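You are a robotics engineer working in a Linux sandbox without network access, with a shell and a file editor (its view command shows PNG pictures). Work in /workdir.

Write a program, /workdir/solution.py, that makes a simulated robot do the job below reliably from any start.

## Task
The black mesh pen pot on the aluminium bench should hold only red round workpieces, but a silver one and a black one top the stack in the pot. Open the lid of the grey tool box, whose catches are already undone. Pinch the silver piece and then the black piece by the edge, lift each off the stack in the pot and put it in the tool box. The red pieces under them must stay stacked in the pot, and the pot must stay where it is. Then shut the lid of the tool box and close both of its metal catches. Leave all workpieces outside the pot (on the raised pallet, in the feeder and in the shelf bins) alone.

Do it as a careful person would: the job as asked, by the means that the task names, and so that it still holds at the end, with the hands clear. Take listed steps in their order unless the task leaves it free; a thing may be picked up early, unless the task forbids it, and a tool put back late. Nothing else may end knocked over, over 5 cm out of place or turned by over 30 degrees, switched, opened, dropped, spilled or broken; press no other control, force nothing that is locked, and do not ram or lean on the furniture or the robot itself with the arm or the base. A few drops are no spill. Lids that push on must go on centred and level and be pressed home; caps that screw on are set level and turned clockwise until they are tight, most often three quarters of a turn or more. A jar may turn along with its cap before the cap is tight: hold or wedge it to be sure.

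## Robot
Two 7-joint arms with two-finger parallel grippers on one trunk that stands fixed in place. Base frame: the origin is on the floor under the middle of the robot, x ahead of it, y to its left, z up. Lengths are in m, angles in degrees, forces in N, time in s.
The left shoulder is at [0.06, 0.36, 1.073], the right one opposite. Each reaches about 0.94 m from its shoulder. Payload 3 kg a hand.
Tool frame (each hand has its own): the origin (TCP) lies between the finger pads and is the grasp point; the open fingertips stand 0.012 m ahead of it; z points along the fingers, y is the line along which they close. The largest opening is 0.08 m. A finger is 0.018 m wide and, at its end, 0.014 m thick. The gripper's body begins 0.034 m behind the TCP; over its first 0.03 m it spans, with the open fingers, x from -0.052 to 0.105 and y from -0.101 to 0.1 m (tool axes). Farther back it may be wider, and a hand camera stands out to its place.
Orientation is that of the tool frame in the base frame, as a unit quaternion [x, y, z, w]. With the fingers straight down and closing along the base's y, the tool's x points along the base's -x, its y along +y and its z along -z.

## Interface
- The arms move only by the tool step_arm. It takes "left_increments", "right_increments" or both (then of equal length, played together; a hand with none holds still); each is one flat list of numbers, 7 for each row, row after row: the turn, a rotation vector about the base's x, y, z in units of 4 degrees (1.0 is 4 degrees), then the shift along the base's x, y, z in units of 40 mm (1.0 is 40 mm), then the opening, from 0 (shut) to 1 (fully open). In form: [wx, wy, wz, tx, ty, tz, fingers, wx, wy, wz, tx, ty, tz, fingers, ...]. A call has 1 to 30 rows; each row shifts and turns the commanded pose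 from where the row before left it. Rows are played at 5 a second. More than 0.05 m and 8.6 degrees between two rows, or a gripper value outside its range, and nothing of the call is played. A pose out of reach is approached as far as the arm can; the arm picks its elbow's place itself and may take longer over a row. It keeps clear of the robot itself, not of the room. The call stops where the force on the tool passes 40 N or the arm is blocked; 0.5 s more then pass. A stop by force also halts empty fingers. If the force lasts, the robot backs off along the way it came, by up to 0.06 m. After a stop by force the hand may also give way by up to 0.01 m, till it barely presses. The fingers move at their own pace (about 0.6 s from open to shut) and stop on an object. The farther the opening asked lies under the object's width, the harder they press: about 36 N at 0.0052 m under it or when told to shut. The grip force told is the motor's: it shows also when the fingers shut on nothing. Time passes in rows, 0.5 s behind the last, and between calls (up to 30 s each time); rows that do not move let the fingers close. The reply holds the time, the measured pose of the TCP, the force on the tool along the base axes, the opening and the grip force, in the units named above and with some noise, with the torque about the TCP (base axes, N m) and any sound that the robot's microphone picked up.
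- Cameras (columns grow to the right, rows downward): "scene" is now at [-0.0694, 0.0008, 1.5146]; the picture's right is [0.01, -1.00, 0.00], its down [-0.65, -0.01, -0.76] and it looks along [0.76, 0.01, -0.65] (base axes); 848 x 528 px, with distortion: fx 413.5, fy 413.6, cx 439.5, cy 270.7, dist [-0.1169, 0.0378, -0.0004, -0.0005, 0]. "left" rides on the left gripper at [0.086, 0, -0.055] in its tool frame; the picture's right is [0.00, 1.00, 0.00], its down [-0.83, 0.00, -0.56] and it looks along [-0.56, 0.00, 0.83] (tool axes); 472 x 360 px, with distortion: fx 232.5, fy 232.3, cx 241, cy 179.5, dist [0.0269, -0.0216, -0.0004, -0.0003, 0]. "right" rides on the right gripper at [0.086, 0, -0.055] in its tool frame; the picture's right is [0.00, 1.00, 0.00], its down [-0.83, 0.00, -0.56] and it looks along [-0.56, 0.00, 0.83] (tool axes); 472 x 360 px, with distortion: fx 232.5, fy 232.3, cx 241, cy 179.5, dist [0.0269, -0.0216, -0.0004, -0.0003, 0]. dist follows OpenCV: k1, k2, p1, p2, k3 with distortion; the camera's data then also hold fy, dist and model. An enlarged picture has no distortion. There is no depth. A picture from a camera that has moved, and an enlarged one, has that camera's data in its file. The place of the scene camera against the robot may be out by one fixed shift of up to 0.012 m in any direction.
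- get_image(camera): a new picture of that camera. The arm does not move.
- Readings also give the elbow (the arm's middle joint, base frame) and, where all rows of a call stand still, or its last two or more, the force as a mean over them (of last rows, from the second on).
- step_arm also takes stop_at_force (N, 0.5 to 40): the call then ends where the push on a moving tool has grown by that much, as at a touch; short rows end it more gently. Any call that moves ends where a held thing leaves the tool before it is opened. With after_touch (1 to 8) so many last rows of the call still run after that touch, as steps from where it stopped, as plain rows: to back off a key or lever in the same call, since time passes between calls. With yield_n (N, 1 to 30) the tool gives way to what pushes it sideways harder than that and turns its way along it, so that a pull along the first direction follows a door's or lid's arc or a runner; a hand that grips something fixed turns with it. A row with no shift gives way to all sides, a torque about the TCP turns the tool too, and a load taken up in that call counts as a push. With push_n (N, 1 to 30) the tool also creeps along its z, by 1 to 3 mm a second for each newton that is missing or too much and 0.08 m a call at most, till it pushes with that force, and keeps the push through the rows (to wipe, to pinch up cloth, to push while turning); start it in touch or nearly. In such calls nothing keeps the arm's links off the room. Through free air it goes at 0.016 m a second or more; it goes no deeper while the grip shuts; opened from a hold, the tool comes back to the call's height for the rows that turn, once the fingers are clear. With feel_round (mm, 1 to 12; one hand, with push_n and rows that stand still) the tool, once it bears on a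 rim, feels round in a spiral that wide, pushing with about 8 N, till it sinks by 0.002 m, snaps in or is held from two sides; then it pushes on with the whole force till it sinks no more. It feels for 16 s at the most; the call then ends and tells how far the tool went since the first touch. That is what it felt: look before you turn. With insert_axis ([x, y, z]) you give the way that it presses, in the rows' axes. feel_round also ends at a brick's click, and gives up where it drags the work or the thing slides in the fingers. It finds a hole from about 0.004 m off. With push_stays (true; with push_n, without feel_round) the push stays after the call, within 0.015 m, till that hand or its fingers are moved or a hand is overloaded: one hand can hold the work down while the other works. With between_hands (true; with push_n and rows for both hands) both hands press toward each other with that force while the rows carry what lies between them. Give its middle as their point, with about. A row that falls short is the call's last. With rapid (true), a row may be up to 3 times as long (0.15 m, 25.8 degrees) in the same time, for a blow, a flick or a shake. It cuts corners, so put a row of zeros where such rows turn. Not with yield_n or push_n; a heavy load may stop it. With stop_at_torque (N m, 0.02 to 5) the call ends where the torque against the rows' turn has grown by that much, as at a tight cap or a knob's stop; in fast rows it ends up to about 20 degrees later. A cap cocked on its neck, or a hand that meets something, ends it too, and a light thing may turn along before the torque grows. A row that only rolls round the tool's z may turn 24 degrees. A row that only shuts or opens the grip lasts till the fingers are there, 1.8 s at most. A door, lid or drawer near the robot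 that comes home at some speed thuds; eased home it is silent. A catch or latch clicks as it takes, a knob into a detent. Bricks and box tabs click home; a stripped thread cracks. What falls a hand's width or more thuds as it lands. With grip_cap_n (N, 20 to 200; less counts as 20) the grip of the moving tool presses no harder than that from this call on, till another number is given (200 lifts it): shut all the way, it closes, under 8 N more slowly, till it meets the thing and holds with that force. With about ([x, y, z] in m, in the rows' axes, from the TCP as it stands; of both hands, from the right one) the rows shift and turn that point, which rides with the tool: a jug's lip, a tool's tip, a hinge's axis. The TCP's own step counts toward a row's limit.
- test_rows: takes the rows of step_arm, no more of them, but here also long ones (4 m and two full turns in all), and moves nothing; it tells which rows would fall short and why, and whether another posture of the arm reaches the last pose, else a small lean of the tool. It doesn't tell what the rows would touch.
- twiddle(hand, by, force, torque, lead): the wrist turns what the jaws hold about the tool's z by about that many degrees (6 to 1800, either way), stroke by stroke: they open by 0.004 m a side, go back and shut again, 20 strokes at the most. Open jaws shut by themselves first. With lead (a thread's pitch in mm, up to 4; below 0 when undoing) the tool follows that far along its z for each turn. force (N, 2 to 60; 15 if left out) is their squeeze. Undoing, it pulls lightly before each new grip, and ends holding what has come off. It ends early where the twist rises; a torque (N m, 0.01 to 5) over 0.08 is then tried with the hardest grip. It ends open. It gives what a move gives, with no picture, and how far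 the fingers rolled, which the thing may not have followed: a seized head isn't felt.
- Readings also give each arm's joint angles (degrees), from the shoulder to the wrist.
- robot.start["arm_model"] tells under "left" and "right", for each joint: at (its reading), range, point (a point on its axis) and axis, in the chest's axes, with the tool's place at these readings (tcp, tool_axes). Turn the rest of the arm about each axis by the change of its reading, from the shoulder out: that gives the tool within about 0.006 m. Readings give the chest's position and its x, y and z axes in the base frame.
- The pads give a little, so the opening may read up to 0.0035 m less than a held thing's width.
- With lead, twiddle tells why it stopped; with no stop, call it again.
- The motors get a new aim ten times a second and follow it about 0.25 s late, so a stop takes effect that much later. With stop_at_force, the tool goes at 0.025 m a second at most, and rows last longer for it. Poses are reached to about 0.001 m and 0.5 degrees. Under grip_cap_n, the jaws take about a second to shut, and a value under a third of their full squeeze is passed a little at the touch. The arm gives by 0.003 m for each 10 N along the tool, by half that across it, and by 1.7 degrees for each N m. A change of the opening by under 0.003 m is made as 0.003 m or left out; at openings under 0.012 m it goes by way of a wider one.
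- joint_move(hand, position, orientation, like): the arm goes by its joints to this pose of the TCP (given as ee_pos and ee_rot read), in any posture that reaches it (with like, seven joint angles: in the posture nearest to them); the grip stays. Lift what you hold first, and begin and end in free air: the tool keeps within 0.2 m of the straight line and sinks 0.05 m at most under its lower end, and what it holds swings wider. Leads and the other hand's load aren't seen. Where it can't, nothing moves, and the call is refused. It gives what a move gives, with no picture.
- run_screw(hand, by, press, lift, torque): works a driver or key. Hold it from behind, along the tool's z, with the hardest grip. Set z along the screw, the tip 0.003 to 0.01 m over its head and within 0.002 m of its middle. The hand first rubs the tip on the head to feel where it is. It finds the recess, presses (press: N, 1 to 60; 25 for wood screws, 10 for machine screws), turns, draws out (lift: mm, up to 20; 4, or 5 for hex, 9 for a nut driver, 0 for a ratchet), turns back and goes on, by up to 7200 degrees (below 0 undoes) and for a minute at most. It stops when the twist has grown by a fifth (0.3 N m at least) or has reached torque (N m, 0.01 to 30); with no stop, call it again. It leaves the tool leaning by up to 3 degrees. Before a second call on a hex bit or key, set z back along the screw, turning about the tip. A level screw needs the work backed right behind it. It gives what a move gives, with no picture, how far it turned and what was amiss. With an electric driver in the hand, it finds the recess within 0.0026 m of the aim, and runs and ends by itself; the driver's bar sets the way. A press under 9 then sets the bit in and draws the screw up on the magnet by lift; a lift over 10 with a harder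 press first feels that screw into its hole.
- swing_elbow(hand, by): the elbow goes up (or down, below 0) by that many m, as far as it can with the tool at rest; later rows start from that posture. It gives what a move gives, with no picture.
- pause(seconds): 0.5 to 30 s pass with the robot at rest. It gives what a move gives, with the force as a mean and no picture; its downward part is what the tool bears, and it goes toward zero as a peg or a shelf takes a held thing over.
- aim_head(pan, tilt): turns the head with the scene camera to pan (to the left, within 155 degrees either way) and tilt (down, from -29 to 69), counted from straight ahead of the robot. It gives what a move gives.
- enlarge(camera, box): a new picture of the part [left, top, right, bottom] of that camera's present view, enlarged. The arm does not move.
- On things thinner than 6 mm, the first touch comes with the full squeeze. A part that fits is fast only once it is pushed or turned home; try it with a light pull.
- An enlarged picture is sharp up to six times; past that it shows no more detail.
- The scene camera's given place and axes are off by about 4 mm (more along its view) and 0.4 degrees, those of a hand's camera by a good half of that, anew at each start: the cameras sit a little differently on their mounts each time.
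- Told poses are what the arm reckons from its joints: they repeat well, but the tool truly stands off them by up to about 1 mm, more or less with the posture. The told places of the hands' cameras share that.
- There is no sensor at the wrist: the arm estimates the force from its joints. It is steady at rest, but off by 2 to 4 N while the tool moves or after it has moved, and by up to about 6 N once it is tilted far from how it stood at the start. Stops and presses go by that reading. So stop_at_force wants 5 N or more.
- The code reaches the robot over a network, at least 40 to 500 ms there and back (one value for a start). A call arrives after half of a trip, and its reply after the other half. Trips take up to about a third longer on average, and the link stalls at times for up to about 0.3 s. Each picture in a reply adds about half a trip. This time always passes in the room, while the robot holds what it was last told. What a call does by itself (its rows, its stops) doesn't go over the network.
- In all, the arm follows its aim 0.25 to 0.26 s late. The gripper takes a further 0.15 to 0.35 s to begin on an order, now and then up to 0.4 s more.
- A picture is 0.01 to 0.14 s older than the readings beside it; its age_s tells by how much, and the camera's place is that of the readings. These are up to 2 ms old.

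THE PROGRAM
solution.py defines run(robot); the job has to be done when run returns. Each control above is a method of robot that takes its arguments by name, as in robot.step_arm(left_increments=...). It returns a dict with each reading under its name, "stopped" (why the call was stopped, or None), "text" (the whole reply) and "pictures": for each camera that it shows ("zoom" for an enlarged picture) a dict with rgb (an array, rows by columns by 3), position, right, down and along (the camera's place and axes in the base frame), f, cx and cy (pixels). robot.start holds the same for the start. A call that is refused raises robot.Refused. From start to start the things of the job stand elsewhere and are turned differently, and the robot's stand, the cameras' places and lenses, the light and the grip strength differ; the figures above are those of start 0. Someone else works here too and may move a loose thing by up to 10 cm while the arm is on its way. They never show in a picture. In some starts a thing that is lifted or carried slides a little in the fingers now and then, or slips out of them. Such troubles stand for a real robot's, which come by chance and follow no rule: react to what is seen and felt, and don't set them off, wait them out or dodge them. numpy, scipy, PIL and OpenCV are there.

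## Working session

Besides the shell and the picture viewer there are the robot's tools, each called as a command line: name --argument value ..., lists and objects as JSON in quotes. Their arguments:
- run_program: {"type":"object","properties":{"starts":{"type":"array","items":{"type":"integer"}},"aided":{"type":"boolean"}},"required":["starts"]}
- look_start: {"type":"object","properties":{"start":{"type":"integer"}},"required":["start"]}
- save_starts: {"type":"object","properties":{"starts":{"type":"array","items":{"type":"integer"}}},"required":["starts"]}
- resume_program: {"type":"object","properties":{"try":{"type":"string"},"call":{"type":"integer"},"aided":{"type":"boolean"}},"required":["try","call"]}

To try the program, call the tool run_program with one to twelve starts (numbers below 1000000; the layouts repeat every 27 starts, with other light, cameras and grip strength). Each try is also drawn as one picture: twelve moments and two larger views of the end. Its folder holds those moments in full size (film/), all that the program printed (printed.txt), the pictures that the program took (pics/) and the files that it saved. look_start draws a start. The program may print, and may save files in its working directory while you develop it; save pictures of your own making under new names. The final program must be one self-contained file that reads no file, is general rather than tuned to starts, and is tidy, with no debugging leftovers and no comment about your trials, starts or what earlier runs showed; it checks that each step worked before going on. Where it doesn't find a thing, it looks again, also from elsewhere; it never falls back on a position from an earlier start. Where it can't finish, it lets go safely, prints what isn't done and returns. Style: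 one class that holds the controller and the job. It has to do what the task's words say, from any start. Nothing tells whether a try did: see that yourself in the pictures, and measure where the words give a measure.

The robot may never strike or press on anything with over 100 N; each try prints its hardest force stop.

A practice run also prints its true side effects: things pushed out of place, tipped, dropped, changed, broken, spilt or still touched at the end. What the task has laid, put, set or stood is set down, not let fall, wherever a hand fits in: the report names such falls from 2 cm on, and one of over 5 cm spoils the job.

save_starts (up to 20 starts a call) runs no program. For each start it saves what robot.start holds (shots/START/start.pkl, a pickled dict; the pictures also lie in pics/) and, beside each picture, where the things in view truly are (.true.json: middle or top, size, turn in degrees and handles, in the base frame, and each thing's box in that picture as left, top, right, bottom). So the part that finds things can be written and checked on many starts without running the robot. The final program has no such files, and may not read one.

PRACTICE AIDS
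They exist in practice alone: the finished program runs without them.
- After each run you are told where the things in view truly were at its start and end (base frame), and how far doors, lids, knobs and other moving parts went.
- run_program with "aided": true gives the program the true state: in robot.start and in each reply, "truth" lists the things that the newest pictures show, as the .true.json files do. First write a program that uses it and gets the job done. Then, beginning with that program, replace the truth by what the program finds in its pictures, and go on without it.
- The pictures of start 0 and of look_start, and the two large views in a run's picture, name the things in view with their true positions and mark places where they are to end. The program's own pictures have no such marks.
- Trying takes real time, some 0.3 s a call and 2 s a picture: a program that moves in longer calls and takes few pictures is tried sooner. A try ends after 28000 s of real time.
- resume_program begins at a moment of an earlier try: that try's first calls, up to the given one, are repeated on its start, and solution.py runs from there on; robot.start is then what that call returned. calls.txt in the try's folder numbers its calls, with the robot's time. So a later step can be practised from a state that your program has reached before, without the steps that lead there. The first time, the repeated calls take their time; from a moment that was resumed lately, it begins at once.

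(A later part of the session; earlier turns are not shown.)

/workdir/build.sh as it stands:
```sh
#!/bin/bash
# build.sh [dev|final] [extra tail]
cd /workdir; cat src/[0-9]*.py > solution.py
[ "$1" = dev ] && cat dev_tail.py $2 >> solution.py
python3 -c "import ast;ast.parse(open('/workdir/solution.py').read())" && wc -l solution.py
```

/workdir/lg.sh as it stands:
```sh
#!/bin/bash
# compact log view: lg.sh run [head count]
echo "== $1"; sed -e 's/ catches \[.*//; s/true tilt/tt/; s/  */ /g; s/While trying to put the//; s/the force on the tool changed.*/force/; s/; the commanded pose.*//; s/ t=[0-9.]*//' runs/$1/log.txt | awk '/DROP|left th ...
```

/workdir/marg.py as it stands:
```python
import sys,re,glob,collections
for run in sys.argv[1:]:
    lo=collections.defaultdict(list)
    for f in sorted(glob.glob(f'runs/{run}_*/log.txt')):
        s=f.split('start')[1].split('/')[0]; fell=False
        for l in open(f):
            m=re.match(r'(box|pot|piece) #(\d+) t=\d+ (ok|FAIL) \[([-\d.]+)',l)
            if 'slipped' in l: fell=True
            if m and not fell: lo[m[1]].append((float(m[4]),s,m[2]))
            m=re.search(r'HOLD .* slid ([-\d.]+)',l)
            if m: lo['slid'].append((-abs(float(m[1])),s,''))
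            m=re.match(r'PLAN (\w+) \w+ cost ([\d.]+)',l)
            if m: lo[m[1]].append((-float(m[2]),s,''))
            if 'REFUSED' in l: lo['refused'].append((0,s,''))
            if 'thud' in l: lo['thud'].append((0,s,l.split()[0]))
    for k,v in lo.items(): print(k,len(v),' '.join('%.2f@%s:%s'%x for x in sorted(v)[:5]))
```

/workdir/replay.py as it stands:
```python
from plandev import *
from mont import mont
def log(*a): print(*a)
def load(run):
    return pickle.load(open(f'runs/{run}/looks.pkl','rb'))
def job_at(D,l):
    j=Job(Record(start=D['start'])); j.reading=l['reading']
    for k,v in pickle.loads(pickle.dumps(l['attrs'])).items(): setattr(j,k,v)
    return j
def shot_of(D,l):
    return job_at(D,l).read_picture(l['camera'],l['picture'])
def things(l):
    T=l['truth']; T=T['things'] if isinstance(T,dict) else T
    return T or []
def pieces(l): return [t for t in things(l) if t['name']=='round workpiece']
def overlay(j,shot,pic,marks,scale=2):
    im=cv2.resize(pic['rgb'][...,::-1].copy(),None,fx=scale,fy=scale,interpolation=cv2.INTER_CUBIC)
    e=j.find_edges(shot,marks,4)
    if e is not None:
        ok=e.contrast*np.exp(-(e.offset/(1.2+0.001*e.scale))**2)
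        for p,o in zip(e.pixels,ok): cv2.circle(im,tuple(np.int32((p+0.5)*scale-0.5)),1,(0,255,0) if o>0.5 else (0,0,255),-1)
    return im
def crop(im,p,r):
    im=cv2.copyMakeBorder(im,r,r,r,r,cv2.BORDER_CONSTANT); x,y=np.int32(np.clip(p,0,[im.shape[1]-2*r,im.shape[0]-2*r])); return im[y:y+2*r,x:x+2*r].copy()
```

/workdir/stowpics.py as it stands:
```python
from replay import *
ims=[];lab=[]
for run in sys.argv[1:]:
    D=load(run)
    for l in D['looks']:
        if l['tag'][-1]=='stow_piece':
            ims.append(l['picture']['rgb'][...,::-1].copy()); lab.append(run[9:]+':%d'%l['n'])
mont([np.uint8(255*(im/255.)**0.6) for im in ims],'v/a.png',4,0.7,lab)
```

View /workdir/v/a.png

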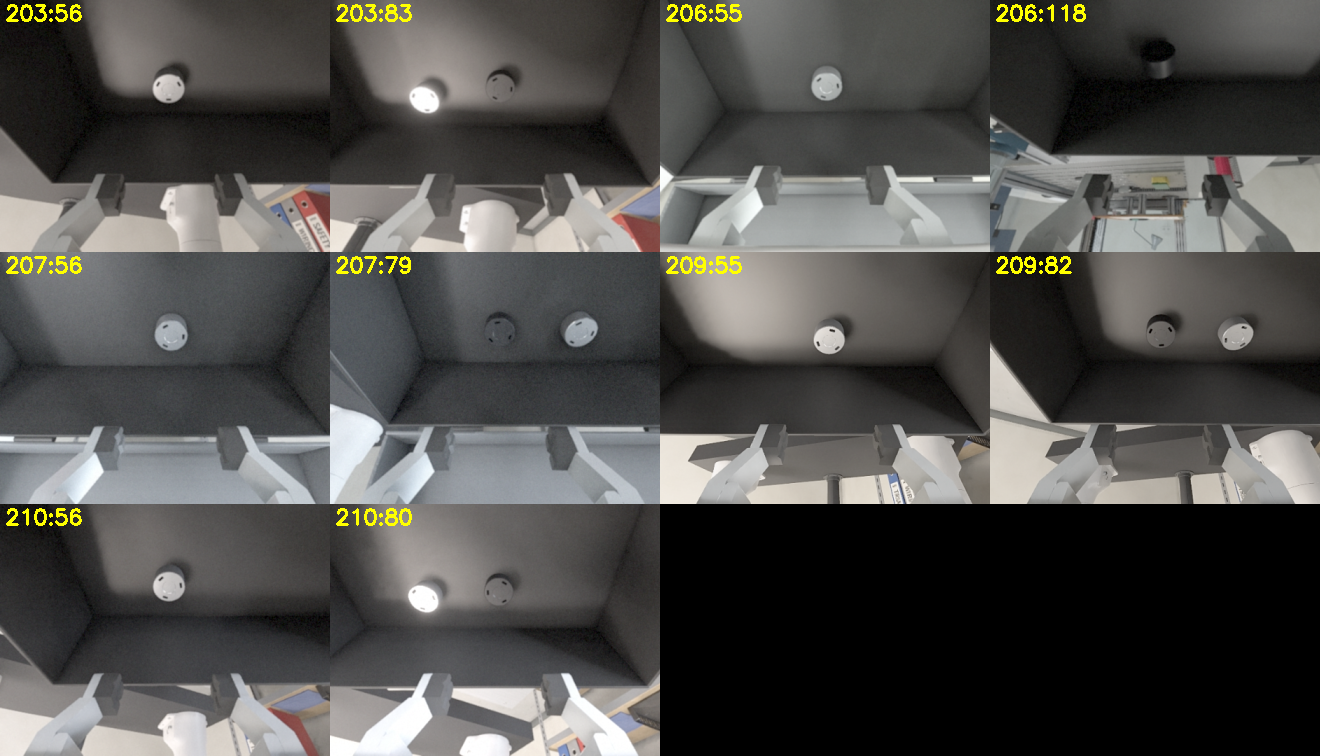

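run_program --starts '[212,213,214,215,216,217,218,219,220,221,222,223]'

```text
start 212: the program ran to its end; ended at 205 s after 118 calls; force stops 0; side effects: none; picture: runs/034_start212/film.png
truly, at the start (base frame, m): tool box lid middle [0.564, -0.088, 0.946], turned to -0.0 degrees (shut 0.0, open 105.0); round workpiece middle [0.53, 0.21, 0.897], turned -90.0 degrees; tool box middle [0.562, -0.089, 0.841], turned 25.0 degrees; round workpiece middle [0.53, 0.21, 0.874], turned -90.0 degrees; tool box left catch middle [0.399, -0.043, 0.861], turned to 100.0 degrees (shut 0.0, open 100.0); tool box right catch middle [0.495, -0.245, 0.861], turned to 100.0 degrees (shut 0.0, open 100.0); round workpiece middle [0.53, 0.21, 0.852], turned -90.0 degrees
truly, at the end (base frame, m): tool box lid middle [0.566, -0.085, 0.946], turned to -0.0 degrees (shut 0.0, open 105.0); tool box middle [0.565, -0.086, 0.841], turned 25.0 degrees; tool box left catch middle [0.42, -0.03, 0.901], turned to 0.0 degrees (shut 0.0, open 100.0); tool box right catch middle [0.515, -0.233, 0.901], turned to 0.0 degrees (shut 0.0, open 100.0); round workpiece middle [0.53, 0.21, 0.852], turned -90.0 degrees
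truly, parts that move: tool box lid turns from 0 (shut) to 105 (open) degrees: -0 at the start, -0 to 105 on the way, -0 at the end; tool box left catch turns from 0 (shut) to 100 (open) degrees: 100 at the start, -0 to 100 on the way, 0 at the end; tool box right catch turns from 0 (shut) to 100 (open) degrees: 100 at the start, -0 to 100 on the way, 0 at the end; main switch turns from 0 (shut) to 90 (open) degrees: 0 at the start, 0 to 0 on the way, 0 at the end; FEED key slides from 0 (shut) to 2 (open) mm: -0 at the start, -0 to -0 on the way, -0 at the end; TEST key slides from 0 (shut) to 2 (open) mm: -0 at the start, -0 to -0 on the way, -0 at the end; top bench drawer unit drawer slides from 0 (shut) to 455 (open) mm: 0 at the start, 0 to 0 on the way, 0 at the end; emergency stop button slides from 0 (shut) to 6 (open) mm: 0 at the start, 0 to 0 on the way, 0 at the end
The job is done.

start 213: the program ran to its end; ended at 225 s after 125 calls; force stops 0; side effects: none; picture: runs/034_start213/film.png
truly, at the start (base frame, m): tool box lid middle [0.495, -0.199, 0.946], turned to -0.0 degrees (shut 0.0, open 105.0); round workpiece middle [0.53, 0.16, 0.897], turned -90.0 degrees; tool box middle [0.493, -0.2, 0.841], turned 23.0 degrees; round workpiece middle [0.53, 0.16, 0.874], turned -90.0 degrees; tool box left catch middle [0.332, -0.146, 0.861], turned to 100.0 degrees (shut 0.0, open 100.0); tool box right catch middle [0.419, -0.352, 0.861], turned to 100.0 degrees (shut 0.0, open 100.0); round workpiece middle [0.53, 0.16, 0.852], turned -90.0 degrees
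truly, at the end (base frame, m): tool box lid middle [0.501, -0.197, 0.946], turned to -0.0 degrees (shut 0.0, open 105.0); tool box middle [0.5, -0.198, 0.841], turned 22.0 degrees; tool box left catch middle [0.358, -0.134, 0.901], turned to 0.0 degrees (shut 0.0, open 100.0); tool box right catch middle [0.442, -0.342, 0.901], turned to 0.0 degrees (shut 0.0, open 100.0); round workpiece middle [0.531, 0.159, 0.852], turned -90.0 degrees
truly, parts that move: tool box lid turns from 0 (shut) to 105 (open) degrees: -0 at the start, -0 to 105 on the way, -0 at the end; tool box left catch turns from 0 (shut) to 100 (open) degrees: 100 at the start, -0 to 100 on the way, 0 at the end; tool box right catch turns from 0 (shut) to 100 (open) degrees: 100 at the start, -0 to 100 on the way, 0 at the end; main switch turns from 0 (shut) to 90 (open) degrees: 0 at the start, 0 to 0 on the way, 0 at the end; FEED key slides from 0 (shut) to 2 (open) mm: -0 at the start, -0 to -0 on the way, -0 at the end; TEST key slides from 0 (shut) to 2 (open) mm: -0 at the start, -0 to -0 on the way, -0 at the end; emergency stop button slides from 0 (shut) to 6 (open) mm: 0 at the start, 0 to 0 on the way, 0 at the end; top bench drawer unit drawer slides from 0 (shut) to 455 (open) mm: 0 at the start, 0 to 0 on the way, 0 at the end
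The job is done.

start 214: the program ran to its end; ended at 269 s after 129 calls; force stops 0; side effects: none; picture: runs/034_start214/film.png
truly, at the start (base frame, m): tool box lid middle [0.634, -0.072, 0.946], turned to -0.0 degrees (shut 0.0, open 105.0); round workpiece middle [0.58, 0.26, 0.897], turned -90.0 degrees; tool box middle [0.633, -0.074, 0.841], turned 42.0 degrees; round workpiece middle [0.58, 0.26, 0.874], turned -90.0 degrees; tool box left catch middle [0.463, -0.075, 0.861], turned to 100.0 degrees (shut 0.0, open 100.0); tool box right catch middle [0.611, -0.242, 0.861], turned to 100.0 degrees (shut 0.0, open 100.0); round workpiece middle [0.58, 0.26, 0.852], turned -90.0 degrees
truly, at the end (base frame, m): tool box lid middle [0.641, -0.069, 0.946], turned to -0.0 degrees (shut 0.0, open 105.0); round workpiece middle [0.565, -0.039, 0.795], turned -169.0 degrees; tool box middle [0.639, -0.07, 0.841], turned 42.0 degrees; round workpiece middle [0.624, -0.126, 0.795], turned 172.0 degrees; tool box left catch middle [0.485, -0.058, 0.901], turned to 0.0 degrees (shut 0.0, open 100.0); tool box right catch middle [0.633, -0.226, 0.901], turned to 0.0 degrees (shut 0.0, open 100.0); round workpiece middle [0.58, 0.26, 0.852], turned -90.0 degrees
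truly, parts that move: tool box lid turns from 0 (shut) to 105 (open) degrees: -0 at the start, -0 to 105 on the way, -0 at the end; tool box left catch turns from 0 (shut) to 100 (open) degrees: 100 at the start, -0 to 100 on the way, 0 at the end; tool box right catch turns from 0 (shut) to 100 (open) degrees: 100 at the start, -0 to 100 on the way, 0 at the end; emergency stop button slides from 0 (shut) to 6 (open) mm: 0 at the start, 0 to 0 on the way, 0 at the end; TEST key slides from 0 (shut) to 2 (open) mm: -0 at the start, -0 to -0 on the way, -0 at the end; main switch turns from 0 (shut) to 90 (open) degrees: 0 at the start, 0 to 0 on the way, 0 at the end; top bench drawer unit drawer slides from 0 (shut) to 455 (open) mm: 0 at the start, 0 to 0 on the way, 0 at the end; FEED key slides from 0 (shut) to 2 (open) mm: -0 at the start, -0 to -0 on the way, -0 at the end
While trying to put the black piece in the box: the piece slipped from the fingers.
The job is done.

start 215: the program ran to its end; ended at 242 s after 113 calls; force stops 0; side effects: none; picture: runs/034_start215/film.png
truly, at the start (base frame, m): tool box lid middle [0.523, 0.069, 0.946], turned to -0.0 degrees (shut 0.0, open 105.0); round workpiece middle [0.53, 0.26, 0.897], turned -90.0 degrees; tool box middle [0.522, 0.071, 0.841], turned -81.0 degrees; round workpiece middle [0.53, 0.26, 0.874], turned -90.0 degrees; tool box left catch middle [0.612, 0.215, 0.861], turned to 100.0 degrees (shut 0.0, open 100.0); tool box right catch middle [0.391, 0.179, 0.861], turned to 100.0 degrees (shut 0.0, open 100.0); round workpiece middle [0.53, 0.26, 0.852], turned -90.0 degrees; round workpiece middle [0.53, 0.26, 0.829], turned -90.0 degrees
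truly, at the end (base frame, m): tool box lid middle [0.525, 0.065, 0.946], turned to -0.0 degrees (shut 0.0, open 105.0); tool box middle [0.525, 0.066, 0.841], turned -81.0 degrees; tool box left catch middle [0.618, 0.19, 0.901], turned to 0.0 degrees (shut 0.0, open 100.0); tool box right catch middle [0.397, 0.155, 0.901], turned to 0.0 degrees (shut 0.0, open 100.0); round workpiece middle [0.53, 0.26, 0.852], turned -90.0 degrees
truly, parts that move: tool box lid turns from 0 (shut) to 105 (open) degrees: -0 at the start, -0 to 105 on the way, -0 at the end; tool box left catch turns from 0 (shut) to 100 (open) degrees: 100 at the start, -0 to 100 on the way, 0 at the end; tool box right catch turns from 0 (shut) to 100 (open) degrees: 100 at the start, -0 to 100 on the way, 0 at the end; top bench drawer unit drawer slides from 0 (shut) to 455 (open) mm: 0 at the start, 0 to 0 on the way, 0 at the end; main switch turns from 0 (shut) to 90 (open) degrees: 0 at the start, 0 to 0 on the way, 0 at the end; FEED key slides from 0 (shut) to 2 (open) mm: -0 at the start, -0 to -0 on the way, -0 at the end; TEST key slides from 0 (shut) to 2 (open) mm: -0 at the start, -0 to -0 on the way, -0 at the end; emergency stop button slides from 0 (shut) to 6 (open) mm: 0 at the start, 0 to 0 on the way, 0 at the end
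The job is done.

start 216: the program ran to its end; ended at 215 s after 122 calls; force stops 0; side effects: none; picture: runs/034_start216/film.png
truly, at the start (base frame, m): tool box lid middle [0.564, -0.193, 0.946], turned to -0.0 degrees (shut 0.0, open 105.0); round workpiece middle [0.58, 0.16, 0.897], turned -90.0 degrees; tool box middle [0.563, -0.195, 0.841], turned 61.0 degrees; round workpiece middle [0.58, 0.16, 0.874], turned -90.0 degrees; tool box left catch middle [0.403, -0.254, 0.861], turned to 100.0 degrees (shut 0.0, open 100.0); tool box right catch middle [0.6, -0.361, 0.861], turned to 100.0 degrees (shut 0.0, open 100.0); round workpiece middle [0.58, 0.16, 0.852], turned -90.0 degrees
truly, at the end (base frame, m): tool box lid middle [0.567, -0.19, 0.946], turned to -0.0 degrees (shut 0.0, open 105.0); round workpiece middle [0.524, -0.213, 0.795], turned -108.0 degrees; tool box middle [0.566, -0.191, 0.841], turned 62.0 degrees; round workpiece middle [0.513, -0.133, 0.795], turned 53.0 degrees; tool box left catch middle [0.417, -0.234, 0.901], turned to 0.0 degrees (shut 0.0, open 100.0); tool box right catch middle [0.615, -0.339, 0.901], turned to 0.0 degrees (shut 0.0, open 100.0); round workpiece middle [0.58, 0.16, 0.852], turned -90.0 degrees
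truly, parts that move: tool box lid turns from 0 (shut) to 105 (open) degrees: -0 at the start, -0 to 105 on the way, -0 at the end; tool box left catch turns from 0 (shut) to 100 (open) degrees: 100 at the start, -0 to 100 on the way, 0 at the end; tool box right catch turns from 0 (shut) to 100 (open) degrees: 100 at the start, -0 to 100 on the way, 0 at the end; emergency stop button slides from 0 (shut) to 6 (open) mm: 0 at the start, 0 to 0 on the way, 0 at the end; main switch turns from 0 (shut) to 90 (open) degrees: 0 at the start, 0 to 0 on the way, 0 at the end; clip handle turns from -1 (shut) to 23 (open) degrees: -1.1 at the start, -1.1 to -1.1 on the way, -1.1 at the end; top bench drawer unit drawer slides from 0 (shut) to 455 (open) mm: 0 at the start, 0 to 0 on the way, 0 at the end; FEED key slides from 0 (shut) to 2 (open) mm: -0 at the start, -0 to -0 on the way, -0 at the end
The job is done.

start 217: the program ran to its end; ended at 230 s after 114 calls; force stops 0; side effects: none; picture: runs/034_start217/film.png
truly, at the start (base frame, m): tool box lid middle [0.432, -0.124, 0.946], turned to -0.0 degrees (shut 0.0, open 105.0); round workpiece middle [0.48, 0.21, 0.897], turned -90.0 degrees; tool box middle [0.43, -0.125, 0.841], turned 7.0 degrees; round workpiece middle [0.48, 0.21, 0.874], turned -90.0 degrees; tool box left catch middle [0.289, -0.03, 0.861], turned to 100.0 degrees (shut 0.0, open 100.0); tool box right catch middle [0.317, -0.252, 0.861], turned to 100.0 degrees (shut 0.0, open 100.0); round workpiece middle [0.48, 0.21, 0.852], turned -90.0 degrees
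truly, at the end (base frame, m): tool box lid middle [0.436, -0.125, 0.946], turned to -0.0 degrees (shut 0.0, open 105.0); tool box middle [0.434, -0.125, 0.841], turned 7.0 degrees; tool box left catch middle [0.314, -0.026, 0.901], turned to 0.0 degrees (shut 0.0, open 100.0); tool box right catch middle [0.341, -0.249, 0.901], turned to 0.0 degrees (shut 0.0, open 100.0); round workpiece middle [0.48, 0.21, 0.852], turned -90.0 degrees
truly, parts that move: tool box lid turns from 0 (shut) to 105 (open) degrees: -0 at the start, -0 to 105 on the way, -0 at the end; tool box left catch turns from 0 (shut) to 100 (open) degrees: 100 at the start, -0 to 100 on the way, 0 at the end; tool box right catch turns from 0 (shut) to 100 (open) degrees: 100 at the start, -0 to 100 on the way, 0 at the end; main switch turns from 0 (shut) to 90 (open) degrees: 0 at the start, 0 to 0 on the way, 0 at the end; FEED key slides from 0 (shut) to 2 (open) mm: -0 at the start, -0 to -0 on the way, -0 at the end; TEST key slides from 0 (shut) to 2 (open) mm: -0 at the start, -0 to -0 on the way, -0 at the end; emergency stop button slides from 0 (shut) to 6 (open) mm: 0 at the start, 0 to 0 on the way, 0 at the end; top bench drawer unit drawer slides from 0 (shut) to 455 (open) mm: 0 at the start, 0 to 0 on the way, 0 at the end
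The job is done.

start 218: the program ran to its end; ended at 225 s after 130 calls; force stops 0; side effects: none; picture: runs/034_start218/film.png
truly, at the start (base frame, m): tool box lid middle [0.52, -0.036, 0.946], turned to -0.0 degrees (shut 0.0, open 105.0); round workpiece middle [0.53, 0.21, 0.897], turned -90.0 degrees; tool box middle [0.521, -0.038, 0.841], turned 112.0 degrees; round workpiece middle [0.53, 0.21, 0.874], turned -90.0 degrees; tool box right catch middle [0.672, -0.114, 0.861], turned to 100.0 degrees (shut 0.0, open 100.0); round workpiece middle [0.53, 0.21, 0.852], turned -90.0 degrees
truly, at the end (base frame, m): tool box lid middle [0.517, -0.033, 0.946], turned to -0.0 degrees (shut 0.0, open 105.0); round workpiece middle [0.565, -0.071, 0.795], turned -78.0 degrees; tool box middle [0.518, -0.035, 0.841], turned 112.0 degrees; round workpiece middle [0.432, -0.028, 0.795], turned 118.0 degrees; tool box left catch middle [0.455, -0.177, 0.901], turned to 0.0 degrees (shut 0.0, open 100.0); tool box right catch middle [0.662, -0.092, 0.901], turned to 0.0 degrees (shut 0.0, open 100.0); round workpiece middle [0.53, 0.21, 0.852], turned -90.0 degrees
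truly, parts that move: tool box lid turns from 0 (shut) to 105 (open) degrees: -0 at the start, -0 to 105 on the way, -0 at the end; tool box right catch turns from 0 (shut) to 100 (open) degrees: 100 at the start, -0 to 100 on the way, 0 at the end; tool box left catch turns from 0 (shut) to 100 (open) degrees: 100 at the start, -0 to 100 on the way, 0 at the end; FEED key slides from 0 (shut) to 2 (open) mm: -0 at the start, -0 to -0 on the way, -0 at the end; TEST key slides from 0 (shut) to 2 (open) mm: -0 at the start, -0 to -0 on the way, -0 at the end; emergency stop button slides from 0 (shut) to 6 (open) mm: 0 at the start, 0 to 0 on the way, 0 at the end; main switch turns from 0 (shut) to 90 (open) degrees: 0 at the start, 0 to 0 on the way, 0 at the end; top bench drawer unit drawer slides from 0 (shut) to 455 (open) mm: 0 at the start, 0 to 0 on the way, 0 at the end
The job is done.

start 219: the program ran to its end; ended at 244 s after 119 calls; force stops 0; side effects: none; picture: runs/034_start219/film.png
truly, at the start (base frame, m): tool box lid middle [0.629, -0.106, 0.946], turned to -0.0 degrees (shut 0.0, open 105.0); round workpiece middle [0.877, 0.057, 0.897], turned -135.0 degrees; tool box middle [0.628, -0.105, 0.841], turned -47.0 degrees; round workpiece middle [0.877, 0.057, 0.874], turned -135.0 degrees; tool box left catch middle [0.624, 0.066, 0.861], turned to 100.0 degrees (shut 0.0, open 100.0); tool box right catch middle [0.459, -0.086, 0.861], turned to 100.0 degrees (shut 0.0, open 100.0); round workpiece middle [0.877, 0.057, 0.852], turned -135.0 degrees
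truly, at the end (base frame, m): tool box lid middle [0.636, -0.107, 0.946], turned to -0.0 degrees (shut 0.0, open 105.0); round workpiece middle [0.555, -0.126, 0.795], turned 17.0 degrees; tool box middle [0.635, -0.106, 0.841], turned -47.0 degrees; round workpiece middle [0.647, -0.072, 0.795], turned -161.0 degrees; tool box left catch middle [0.645, 0.049, 0.901], turned to 0.0 degrees (shut 0.0, open 100.0); tool box right catch middle [0.48, -0.102, 0.901], turned to 0.0 degrees (shut 0.0, open 100.0)
truly, parts that move: tool box lid turns from 0 (shut) to 105 (open) degrees: -0 at the start, -0 to 105 on the way, -0 at the end; tool box left catch turns from 0 (shut) to 100 (open) degrees: 100 at the start, -0 to 100 on the way, 0 at the end; tool box right catch turns from 0 (shut) to 100 (open) degrees: 100 at the start, -0 to 100 on the way, 0 at the end; main switch turns from 0 (shut) to 90 (open) degrees: 0 at the start, 0 to 0 on the way, 0 at the end; FEED key slides from 0 (shut) to 2 (open) mm: -0 at the start, -0 to -0 on the way, -0 at the end; TEST key slides from 0 (shut) to 2 (open) mm: -0 at the start, -0 to -0 on the way, -0 at the end; emergency stop button slides from 0 (shut) to 6 (open) mm: 0 at the start, 0 to 0 on the way, 0 at the end; top bench drawer unit drawer slides from 0 (shut) to 455 (open) mm: 0 at the start, 0 to 0 on the way, 0 at the end
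The job is done.

start 220: the program ran to its end; ended at 236 s after 124 calls; force stops 0; side effects: none; picture: runs/034_start220/film.png
truly, at the start (base frame, m): tool box lid middle [0.469, -0.114, 0.946], turned to -0.0 degrees (shut 0.0, open 105.0); round workpiece middle [0.48, 0.21, 0.897], turned -90.0 degrees; tool box middle [0.467, -0.114, 0.841], turned -18.0 degrees; round workpiece middle [0.48, 0.21, 0.874], turned -90.0 degrees; tool box left catch middle [0.379, 0.032, 0.861], turned to 100.0 degrees (shut 0.0, open 100.0); tool box right catch middle [0.311, -0.182, 0.861], turned to 100.0 degrees (shut 0.0, open 100.0); round workpiece middle [0.48, 0.21, 0.852], turned -90.0 degrees; round workpiece middle [0.48, 0.21, 0.829], turned -90.0 degrees
truly, at the end (base frame, m): tool box lid middle [0.473, -0.114, 0.946], turned to -0.0 degrees (shut 0.0, open 105.0); tool box middle [0.471, -0.113, 0.841], turned -18.0 degrees; tool box left catch middle [0.404, 0.026, 0.901], turned to 0.0 degrees (shut 0.0, open 100.0); tool box right catch middle [0.335, -0.187, 0.901], turned to 0.0 degrees (shut 0.0, open 100.0); round workpiece middle [0.48, 0.21, 0.852], turned -90.0 degrees
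truly, parts that move: tool box lid turns from 0 (shut) to 105 (open) degrees: -0 at the start, -0 to 105 on the way, -0 at the end; tool box left catch turns from 0 (shut) to 100 (open) degrees: 100 at the start, -0 to 100 on the way, 0 at the end; tool box right catch turns from 0 (shut) to 100 (open) degrees: 100 at the start, -0 to 100 on the way, 0 at the end; top bench drawer unit drawer slides from 0 (shut) to 455 (open) mm: 0 at the start, 0 to 0 on the way, 0 at the end; main switch turns from 0 (shut) to 90 (open) degrees: 0 at the start, 0 to 0 on the way, 0 at the end; FEED key slides from 0 (shut) to 2 (open) mm: -0 at the start, -0 to -0 on the way, -0 at the end; emergency stop button slides from 0 (shut) to 6 (open) mm: 0 at the start, 0 to 0 on the way, 0 at the end; TEST key slides from 0 (shut) to 2 (open) mm: -0 at the start, -0 to -0 on the way, -0 at the end
The job is done.

start 221: the program ran to its end; ended at 224 s after 119 calls; force stops 0; side effects: none; picture: runs/034_start221/film.png
truly, at the start (base frame, m): tool box lid middle [0.498, -0.134, 0.946], turned to -0.0 degrees (shut 0.0, open 105.0); round workpiece middle [0.53, 0.21, 0.897], turned -90.0 degrees; tool box middle [0.498, -0.136, 0.841], turned 89.0 degrees; round workpiece middle [0.53, 0.21, 0.874], turned -90.0 degrees; tool box left catch middle [0.383, -0.262, 0.861], turned to 100.0 degrees (shut 0.0, open 100.0); tool box right catch middle [0.607, -0.266, 0.861], turned to 100.0 degrees (shut 0.0, open 100.0); round workpiece middle [0.53, 0.21, 0.852], turned -90.0 degrees
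truly, at the end (base frame, m): tool box lid middle [0.5, -0.129, 0.946], turned to -0.0 degrees (shut 0.0, open 105.0); round workpiece middle [0.427, -0.167, 0.795], turned -91.0 degrees; tool box middle [0.5, -0.131, 0.841], turned 89.0 degrees; round workpiece middle [0.533, -0.15, 0.795], turned -111.0 degrees; tool box left catch middle [0.387, -0.237, 0.901], turned to 0.0 degrees (shut 0.0, open 100.0); tool box right catch middle [0.611, -0.24, 0.901], turned to 0.0 degrees (shut 0.0, open 100.0); round workpiece middle [0.53, 0.21, 0.852], turned -90.0 degrees
truly, parts that move: tool box lid turns from 0 (shut) to 105 (open) degrees: -0 at the start, -0 to 105 on the way, -0 at the end; tool box left catch turns from 0 (shut) to 100 (open) degrees: 100 at the start, -0 to 100 on the way, 0 at the end; tool box right catch turns from 0 (shut) to 100 (open) degrees: 100 at the start, -0 to 100 on the way, 0 at the end; emergency stop button slides from 0 (shut) to 6 (open) mm: 0 at the start, 0 to 0 on the way, 0 at the end; TEST key slides from 0 (shut) to 2 (open) mm: -0 at the start, -0 to -0 on the way, -0 at the end; FEED key slides from 0 (shut) to 2 (open) mm: -0 at the start, -0 to -0 on the way, -0 at the end; main switch turns from 0 (shut) to 90 (open) degrees: 0 at the start, 0 to 0 on the way, 0 at the end; top bench drawer unit drawer slides from 0 (shut) to 455 (open) mm: 0 at the start, 0 to 0 on the way, 0 at the end
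The job is done.

start 222: the program ran to its end; ended at 235 s after 122 calls; force stops 0; side effects: none; picture: runs/034_start222/film.png
truly, at the start (base frame, m): tool box lid middle [0.5, -0.043, 0.946], turned to -0.0 degrees (shut 0.0, open 105.0); round workpiece middle [0.48, 0.21, 0.897], turned -90.0 degrees; tool box middle [0.5, -0.041, 0.841], turned -93.0 degrees; round workpiece middle [0.48, 0.21, 0.874], turned -90.0 degrees; tool box left catch middle [0.619, 0.081, 0.861], turned to 100.0 degrees (shut 0.0, open 100.0); tool box right catch middle [0.395, 0.093, 0.861], turned to 100.0 degrees (shut 0.0, open 100.0); round workpiece middle [0.48, 0.21, 0.852], turned -90.0 degrees; round workpiece middle [0.48, 0.21, 0.829], turned -90.0 degrees; pen pot middle [0.48, 0.21, 0.829], turned -90.0 degrees
truly, at the end (base frame, m): tool box lid middle [0.502, -0.048, 0.946], turned to -0.0 degrees (shut 0.0, open 105.0); tool box middle [0.502, -0.046, 0.841], turned -93.0 degrees; tool box left catch middle [0.62, 0.055, 0.901], turned to 0.0 degrees (shut 0.0, open 100.0); tool box right catch middle [0.396, 0.067, 0.901], turned to 0.0 degrees (shut 0.0, open 100.0); round workpiece middle [0.48, 0.21, 0.852], turned -90.0 degrees
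truly, parts that move: tool box lid turns from 0 (shut) to 105 (open) degrees: -0 at the start, -0 to 105 on the way, -0 at the end; tool box left catch turns from 0 (shut) to 100 (open) degrees: 100 at the start, -0 to 100 on the way, 0 at the end; tool box right catch turns from 0 (shut) to 100 (open) degrees: 100 at the start, -0 to 100 on the way, 0 at the end; main switch turns from 0 (shut) to 90 (open) degrees: 0 at the start, 0 to 0 on the way, 0 at the end; FEED key slides from 0 (shut) to 2 (open) mm: -0 at the start, -0 to -0 on the way, -0 at the end; emergency stop button slides from 0 (shut) to 6 (open) mm: 0 at the start, 0 to 0 on the way, 0 at the end; TEST key slides from 0 (shut) to 2 (open) mm: -0 at the start, -0 to -0 on the way, -0 at the end; top bench drawer unit drawer slides from 0 (shut) to 455 (open) mm: 0 at the start, 0 to 0 on the way, 0 at the end
The job is done.

start 223: the program ran to its end; ended at 252 s after 115 calls; force stops 0; side effects: none; picture: runs/034_start223/film.png
truly, at the start (base frame, m): tool box lid middle [0.468, 0.018, 0.946], turned to -0.0 degrees (shut 0.0, open 105.0); round workpiece middle [0.48, 0.26, 0.897], turned -90.0 degrees; tool box middle [0.468, 0.02, 0.841], turned -97.0 degrees; round workpiece middle [0.48, 0.26, 0.874], turned -90.0 degrees; tool box left catch middle [0.595, 0.134, 0.861], turned to 100.0 degrees (shut 0.0, open 100.0); tool box right catch middle [0.372, 0.16, 0.861], turned to 100.0 degrees (shut 0.0, open 100.0); round workpiece middle [0.48, 0.26, 0.852], turned -90.0 degrees; round workpiece middle [0.48, 0.26, 0.829], turned -90.0 degrees; pen pot middle [0.48, 0.26, 0.829], turned -90.0 degrees
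truly, at the end (base frame, m): tool box lid middle [0.473, 0.014, 0.946], turned to -0.0 degrees (shut 0.0, open 105.0); tool box middle [0.473, 0.015, 0.841], turned -97.0 degrees; tool box left catch middle [0.597, 0.109, 0.901], turned to 0.0 degrees (shut 0.0, open 100.0); tool box right catch middle [0.374, 0.135, 0.901], turned to 0.0 degrees (shut 0.0, open 100.0); round workpiece middle [0.481, 0.26, 0.852], turned -90.0 degrees
truly, parts that move: tool box lid turns from 0 (shut) to 105 (open) degrees: -0 at the start, -0 to 105 on the way, -0 at the end; tool box left catch turns from 0 (shut) to 100 (open) degrees: 100 at the start, -0 to 100 on the way, 0 at the end; tool box right catch turns from 0 (shut) to 100 (open) degrees: 100 at the start, -0 to 100 on the way, 0 at the end; main switch turns from 0 (shut) to 90 (open) degrees: 0 at the start, 0 to 0 on the way, 0 at the end; emergency stop button slides from 0 (shut) to 6 (open) mm: 0 at the start, 0 to 0 on the way, 0 at the end; FEED key slides from 0 (shut) to 2 (open) mm: -0 at the start, -0 to -0 on the way, -0 at the end; TEST key slides from 0 (shut) to 2 (open) mm: -0 at the start, -0 to -0 on the way, -0 at the end; top bench drawer unit drawer slides from 0 (shut) to 455 (open) mm: 0 at the start, 0 to 0 on the way, 0 at the end
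The job is done.
```

```bash
cd /workdir; export OMP_NUM_THREADS=1; python3 marg.py 034; ./lg.sh 034_start214 6; python3 stowpics.py 034_start212 034_start213 034_start215 034_start217 034_start220 034_start222 034_start223; ./build.sh final; awk 'length>120' solution.py | wc -l; grep -nE "open\(|pickle|truth|import |log\(|print\(" solution.py; python3 -m pyflakes solution.py 2>&1 | head -5
```

```text
box 116 0.51@217:94 0.65@217:16 0.70@216:25 0.71@220:96 0.72@219:31
pot 72 0.51@218:37 0.53@218:72 0.55@218:41 0.56@218:69 0.59@218:31
lid_route 24 -3.50@213: -3.40@213: -3.00@214: -2.70@214: -2.40@215:
pick_route 24 -17.10@218: -15.90@218: -7.90@219: -7.40@219: -3.50@216:
piece 119 0.51@219:36 0.51@220:77 0.54@217:74 0.55@212:38 0.55@215:74
slid 48 -2.00@214: -1.80@212: -1.70@223: -1.60@215: -1.60@216:
stow_route 24 -6.50@218: -5.30@218: -3.30@219: -3.10@219: -2.00@221:
catch_route 24 -6.70@217: -5.10@213: -3.50@213: -2.90@215: -2.80@216:
== 034_start214
 #79 step_arm stopped in row 12 (left hand): the held thing left the tool
 grip #80 0.0 32.8 at [0.6322, -0.1189, 0.8531]
>>>  black piece in the box: the piece slipped from the fingers.
 inspect [ 0.63 -0.122 0.794] 0.08 1
piece #92 ok [0.42, 0.42, 0.34] at [ 0.626 -0.143 0.802] tilt 1
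piece #96 ok [0.59, 0.37, 0.35] at [ 0.618 -0.13 0.792] tilt 1
1454 solution.py
0
10:import itertools
11:from types import SimpleNamespace as Record
13:import cv2
14:import numpy as np
15:from scipy.sparse.csgraph import dijkstra
16:from scipy.spatial.transform import Rotation
309:        shade = np.log(cv2.GaussianBlur(rgb.mean(2), (0, 0), 0.8) + 25)
1419:                print(f'While trying to {name}: {trouble}.')
1450:        print('Not done: ' + '; '.join(step[0] for step in steps) + '.' if steps else 'The job is done.')
python3.13: No module named pyflakes
```

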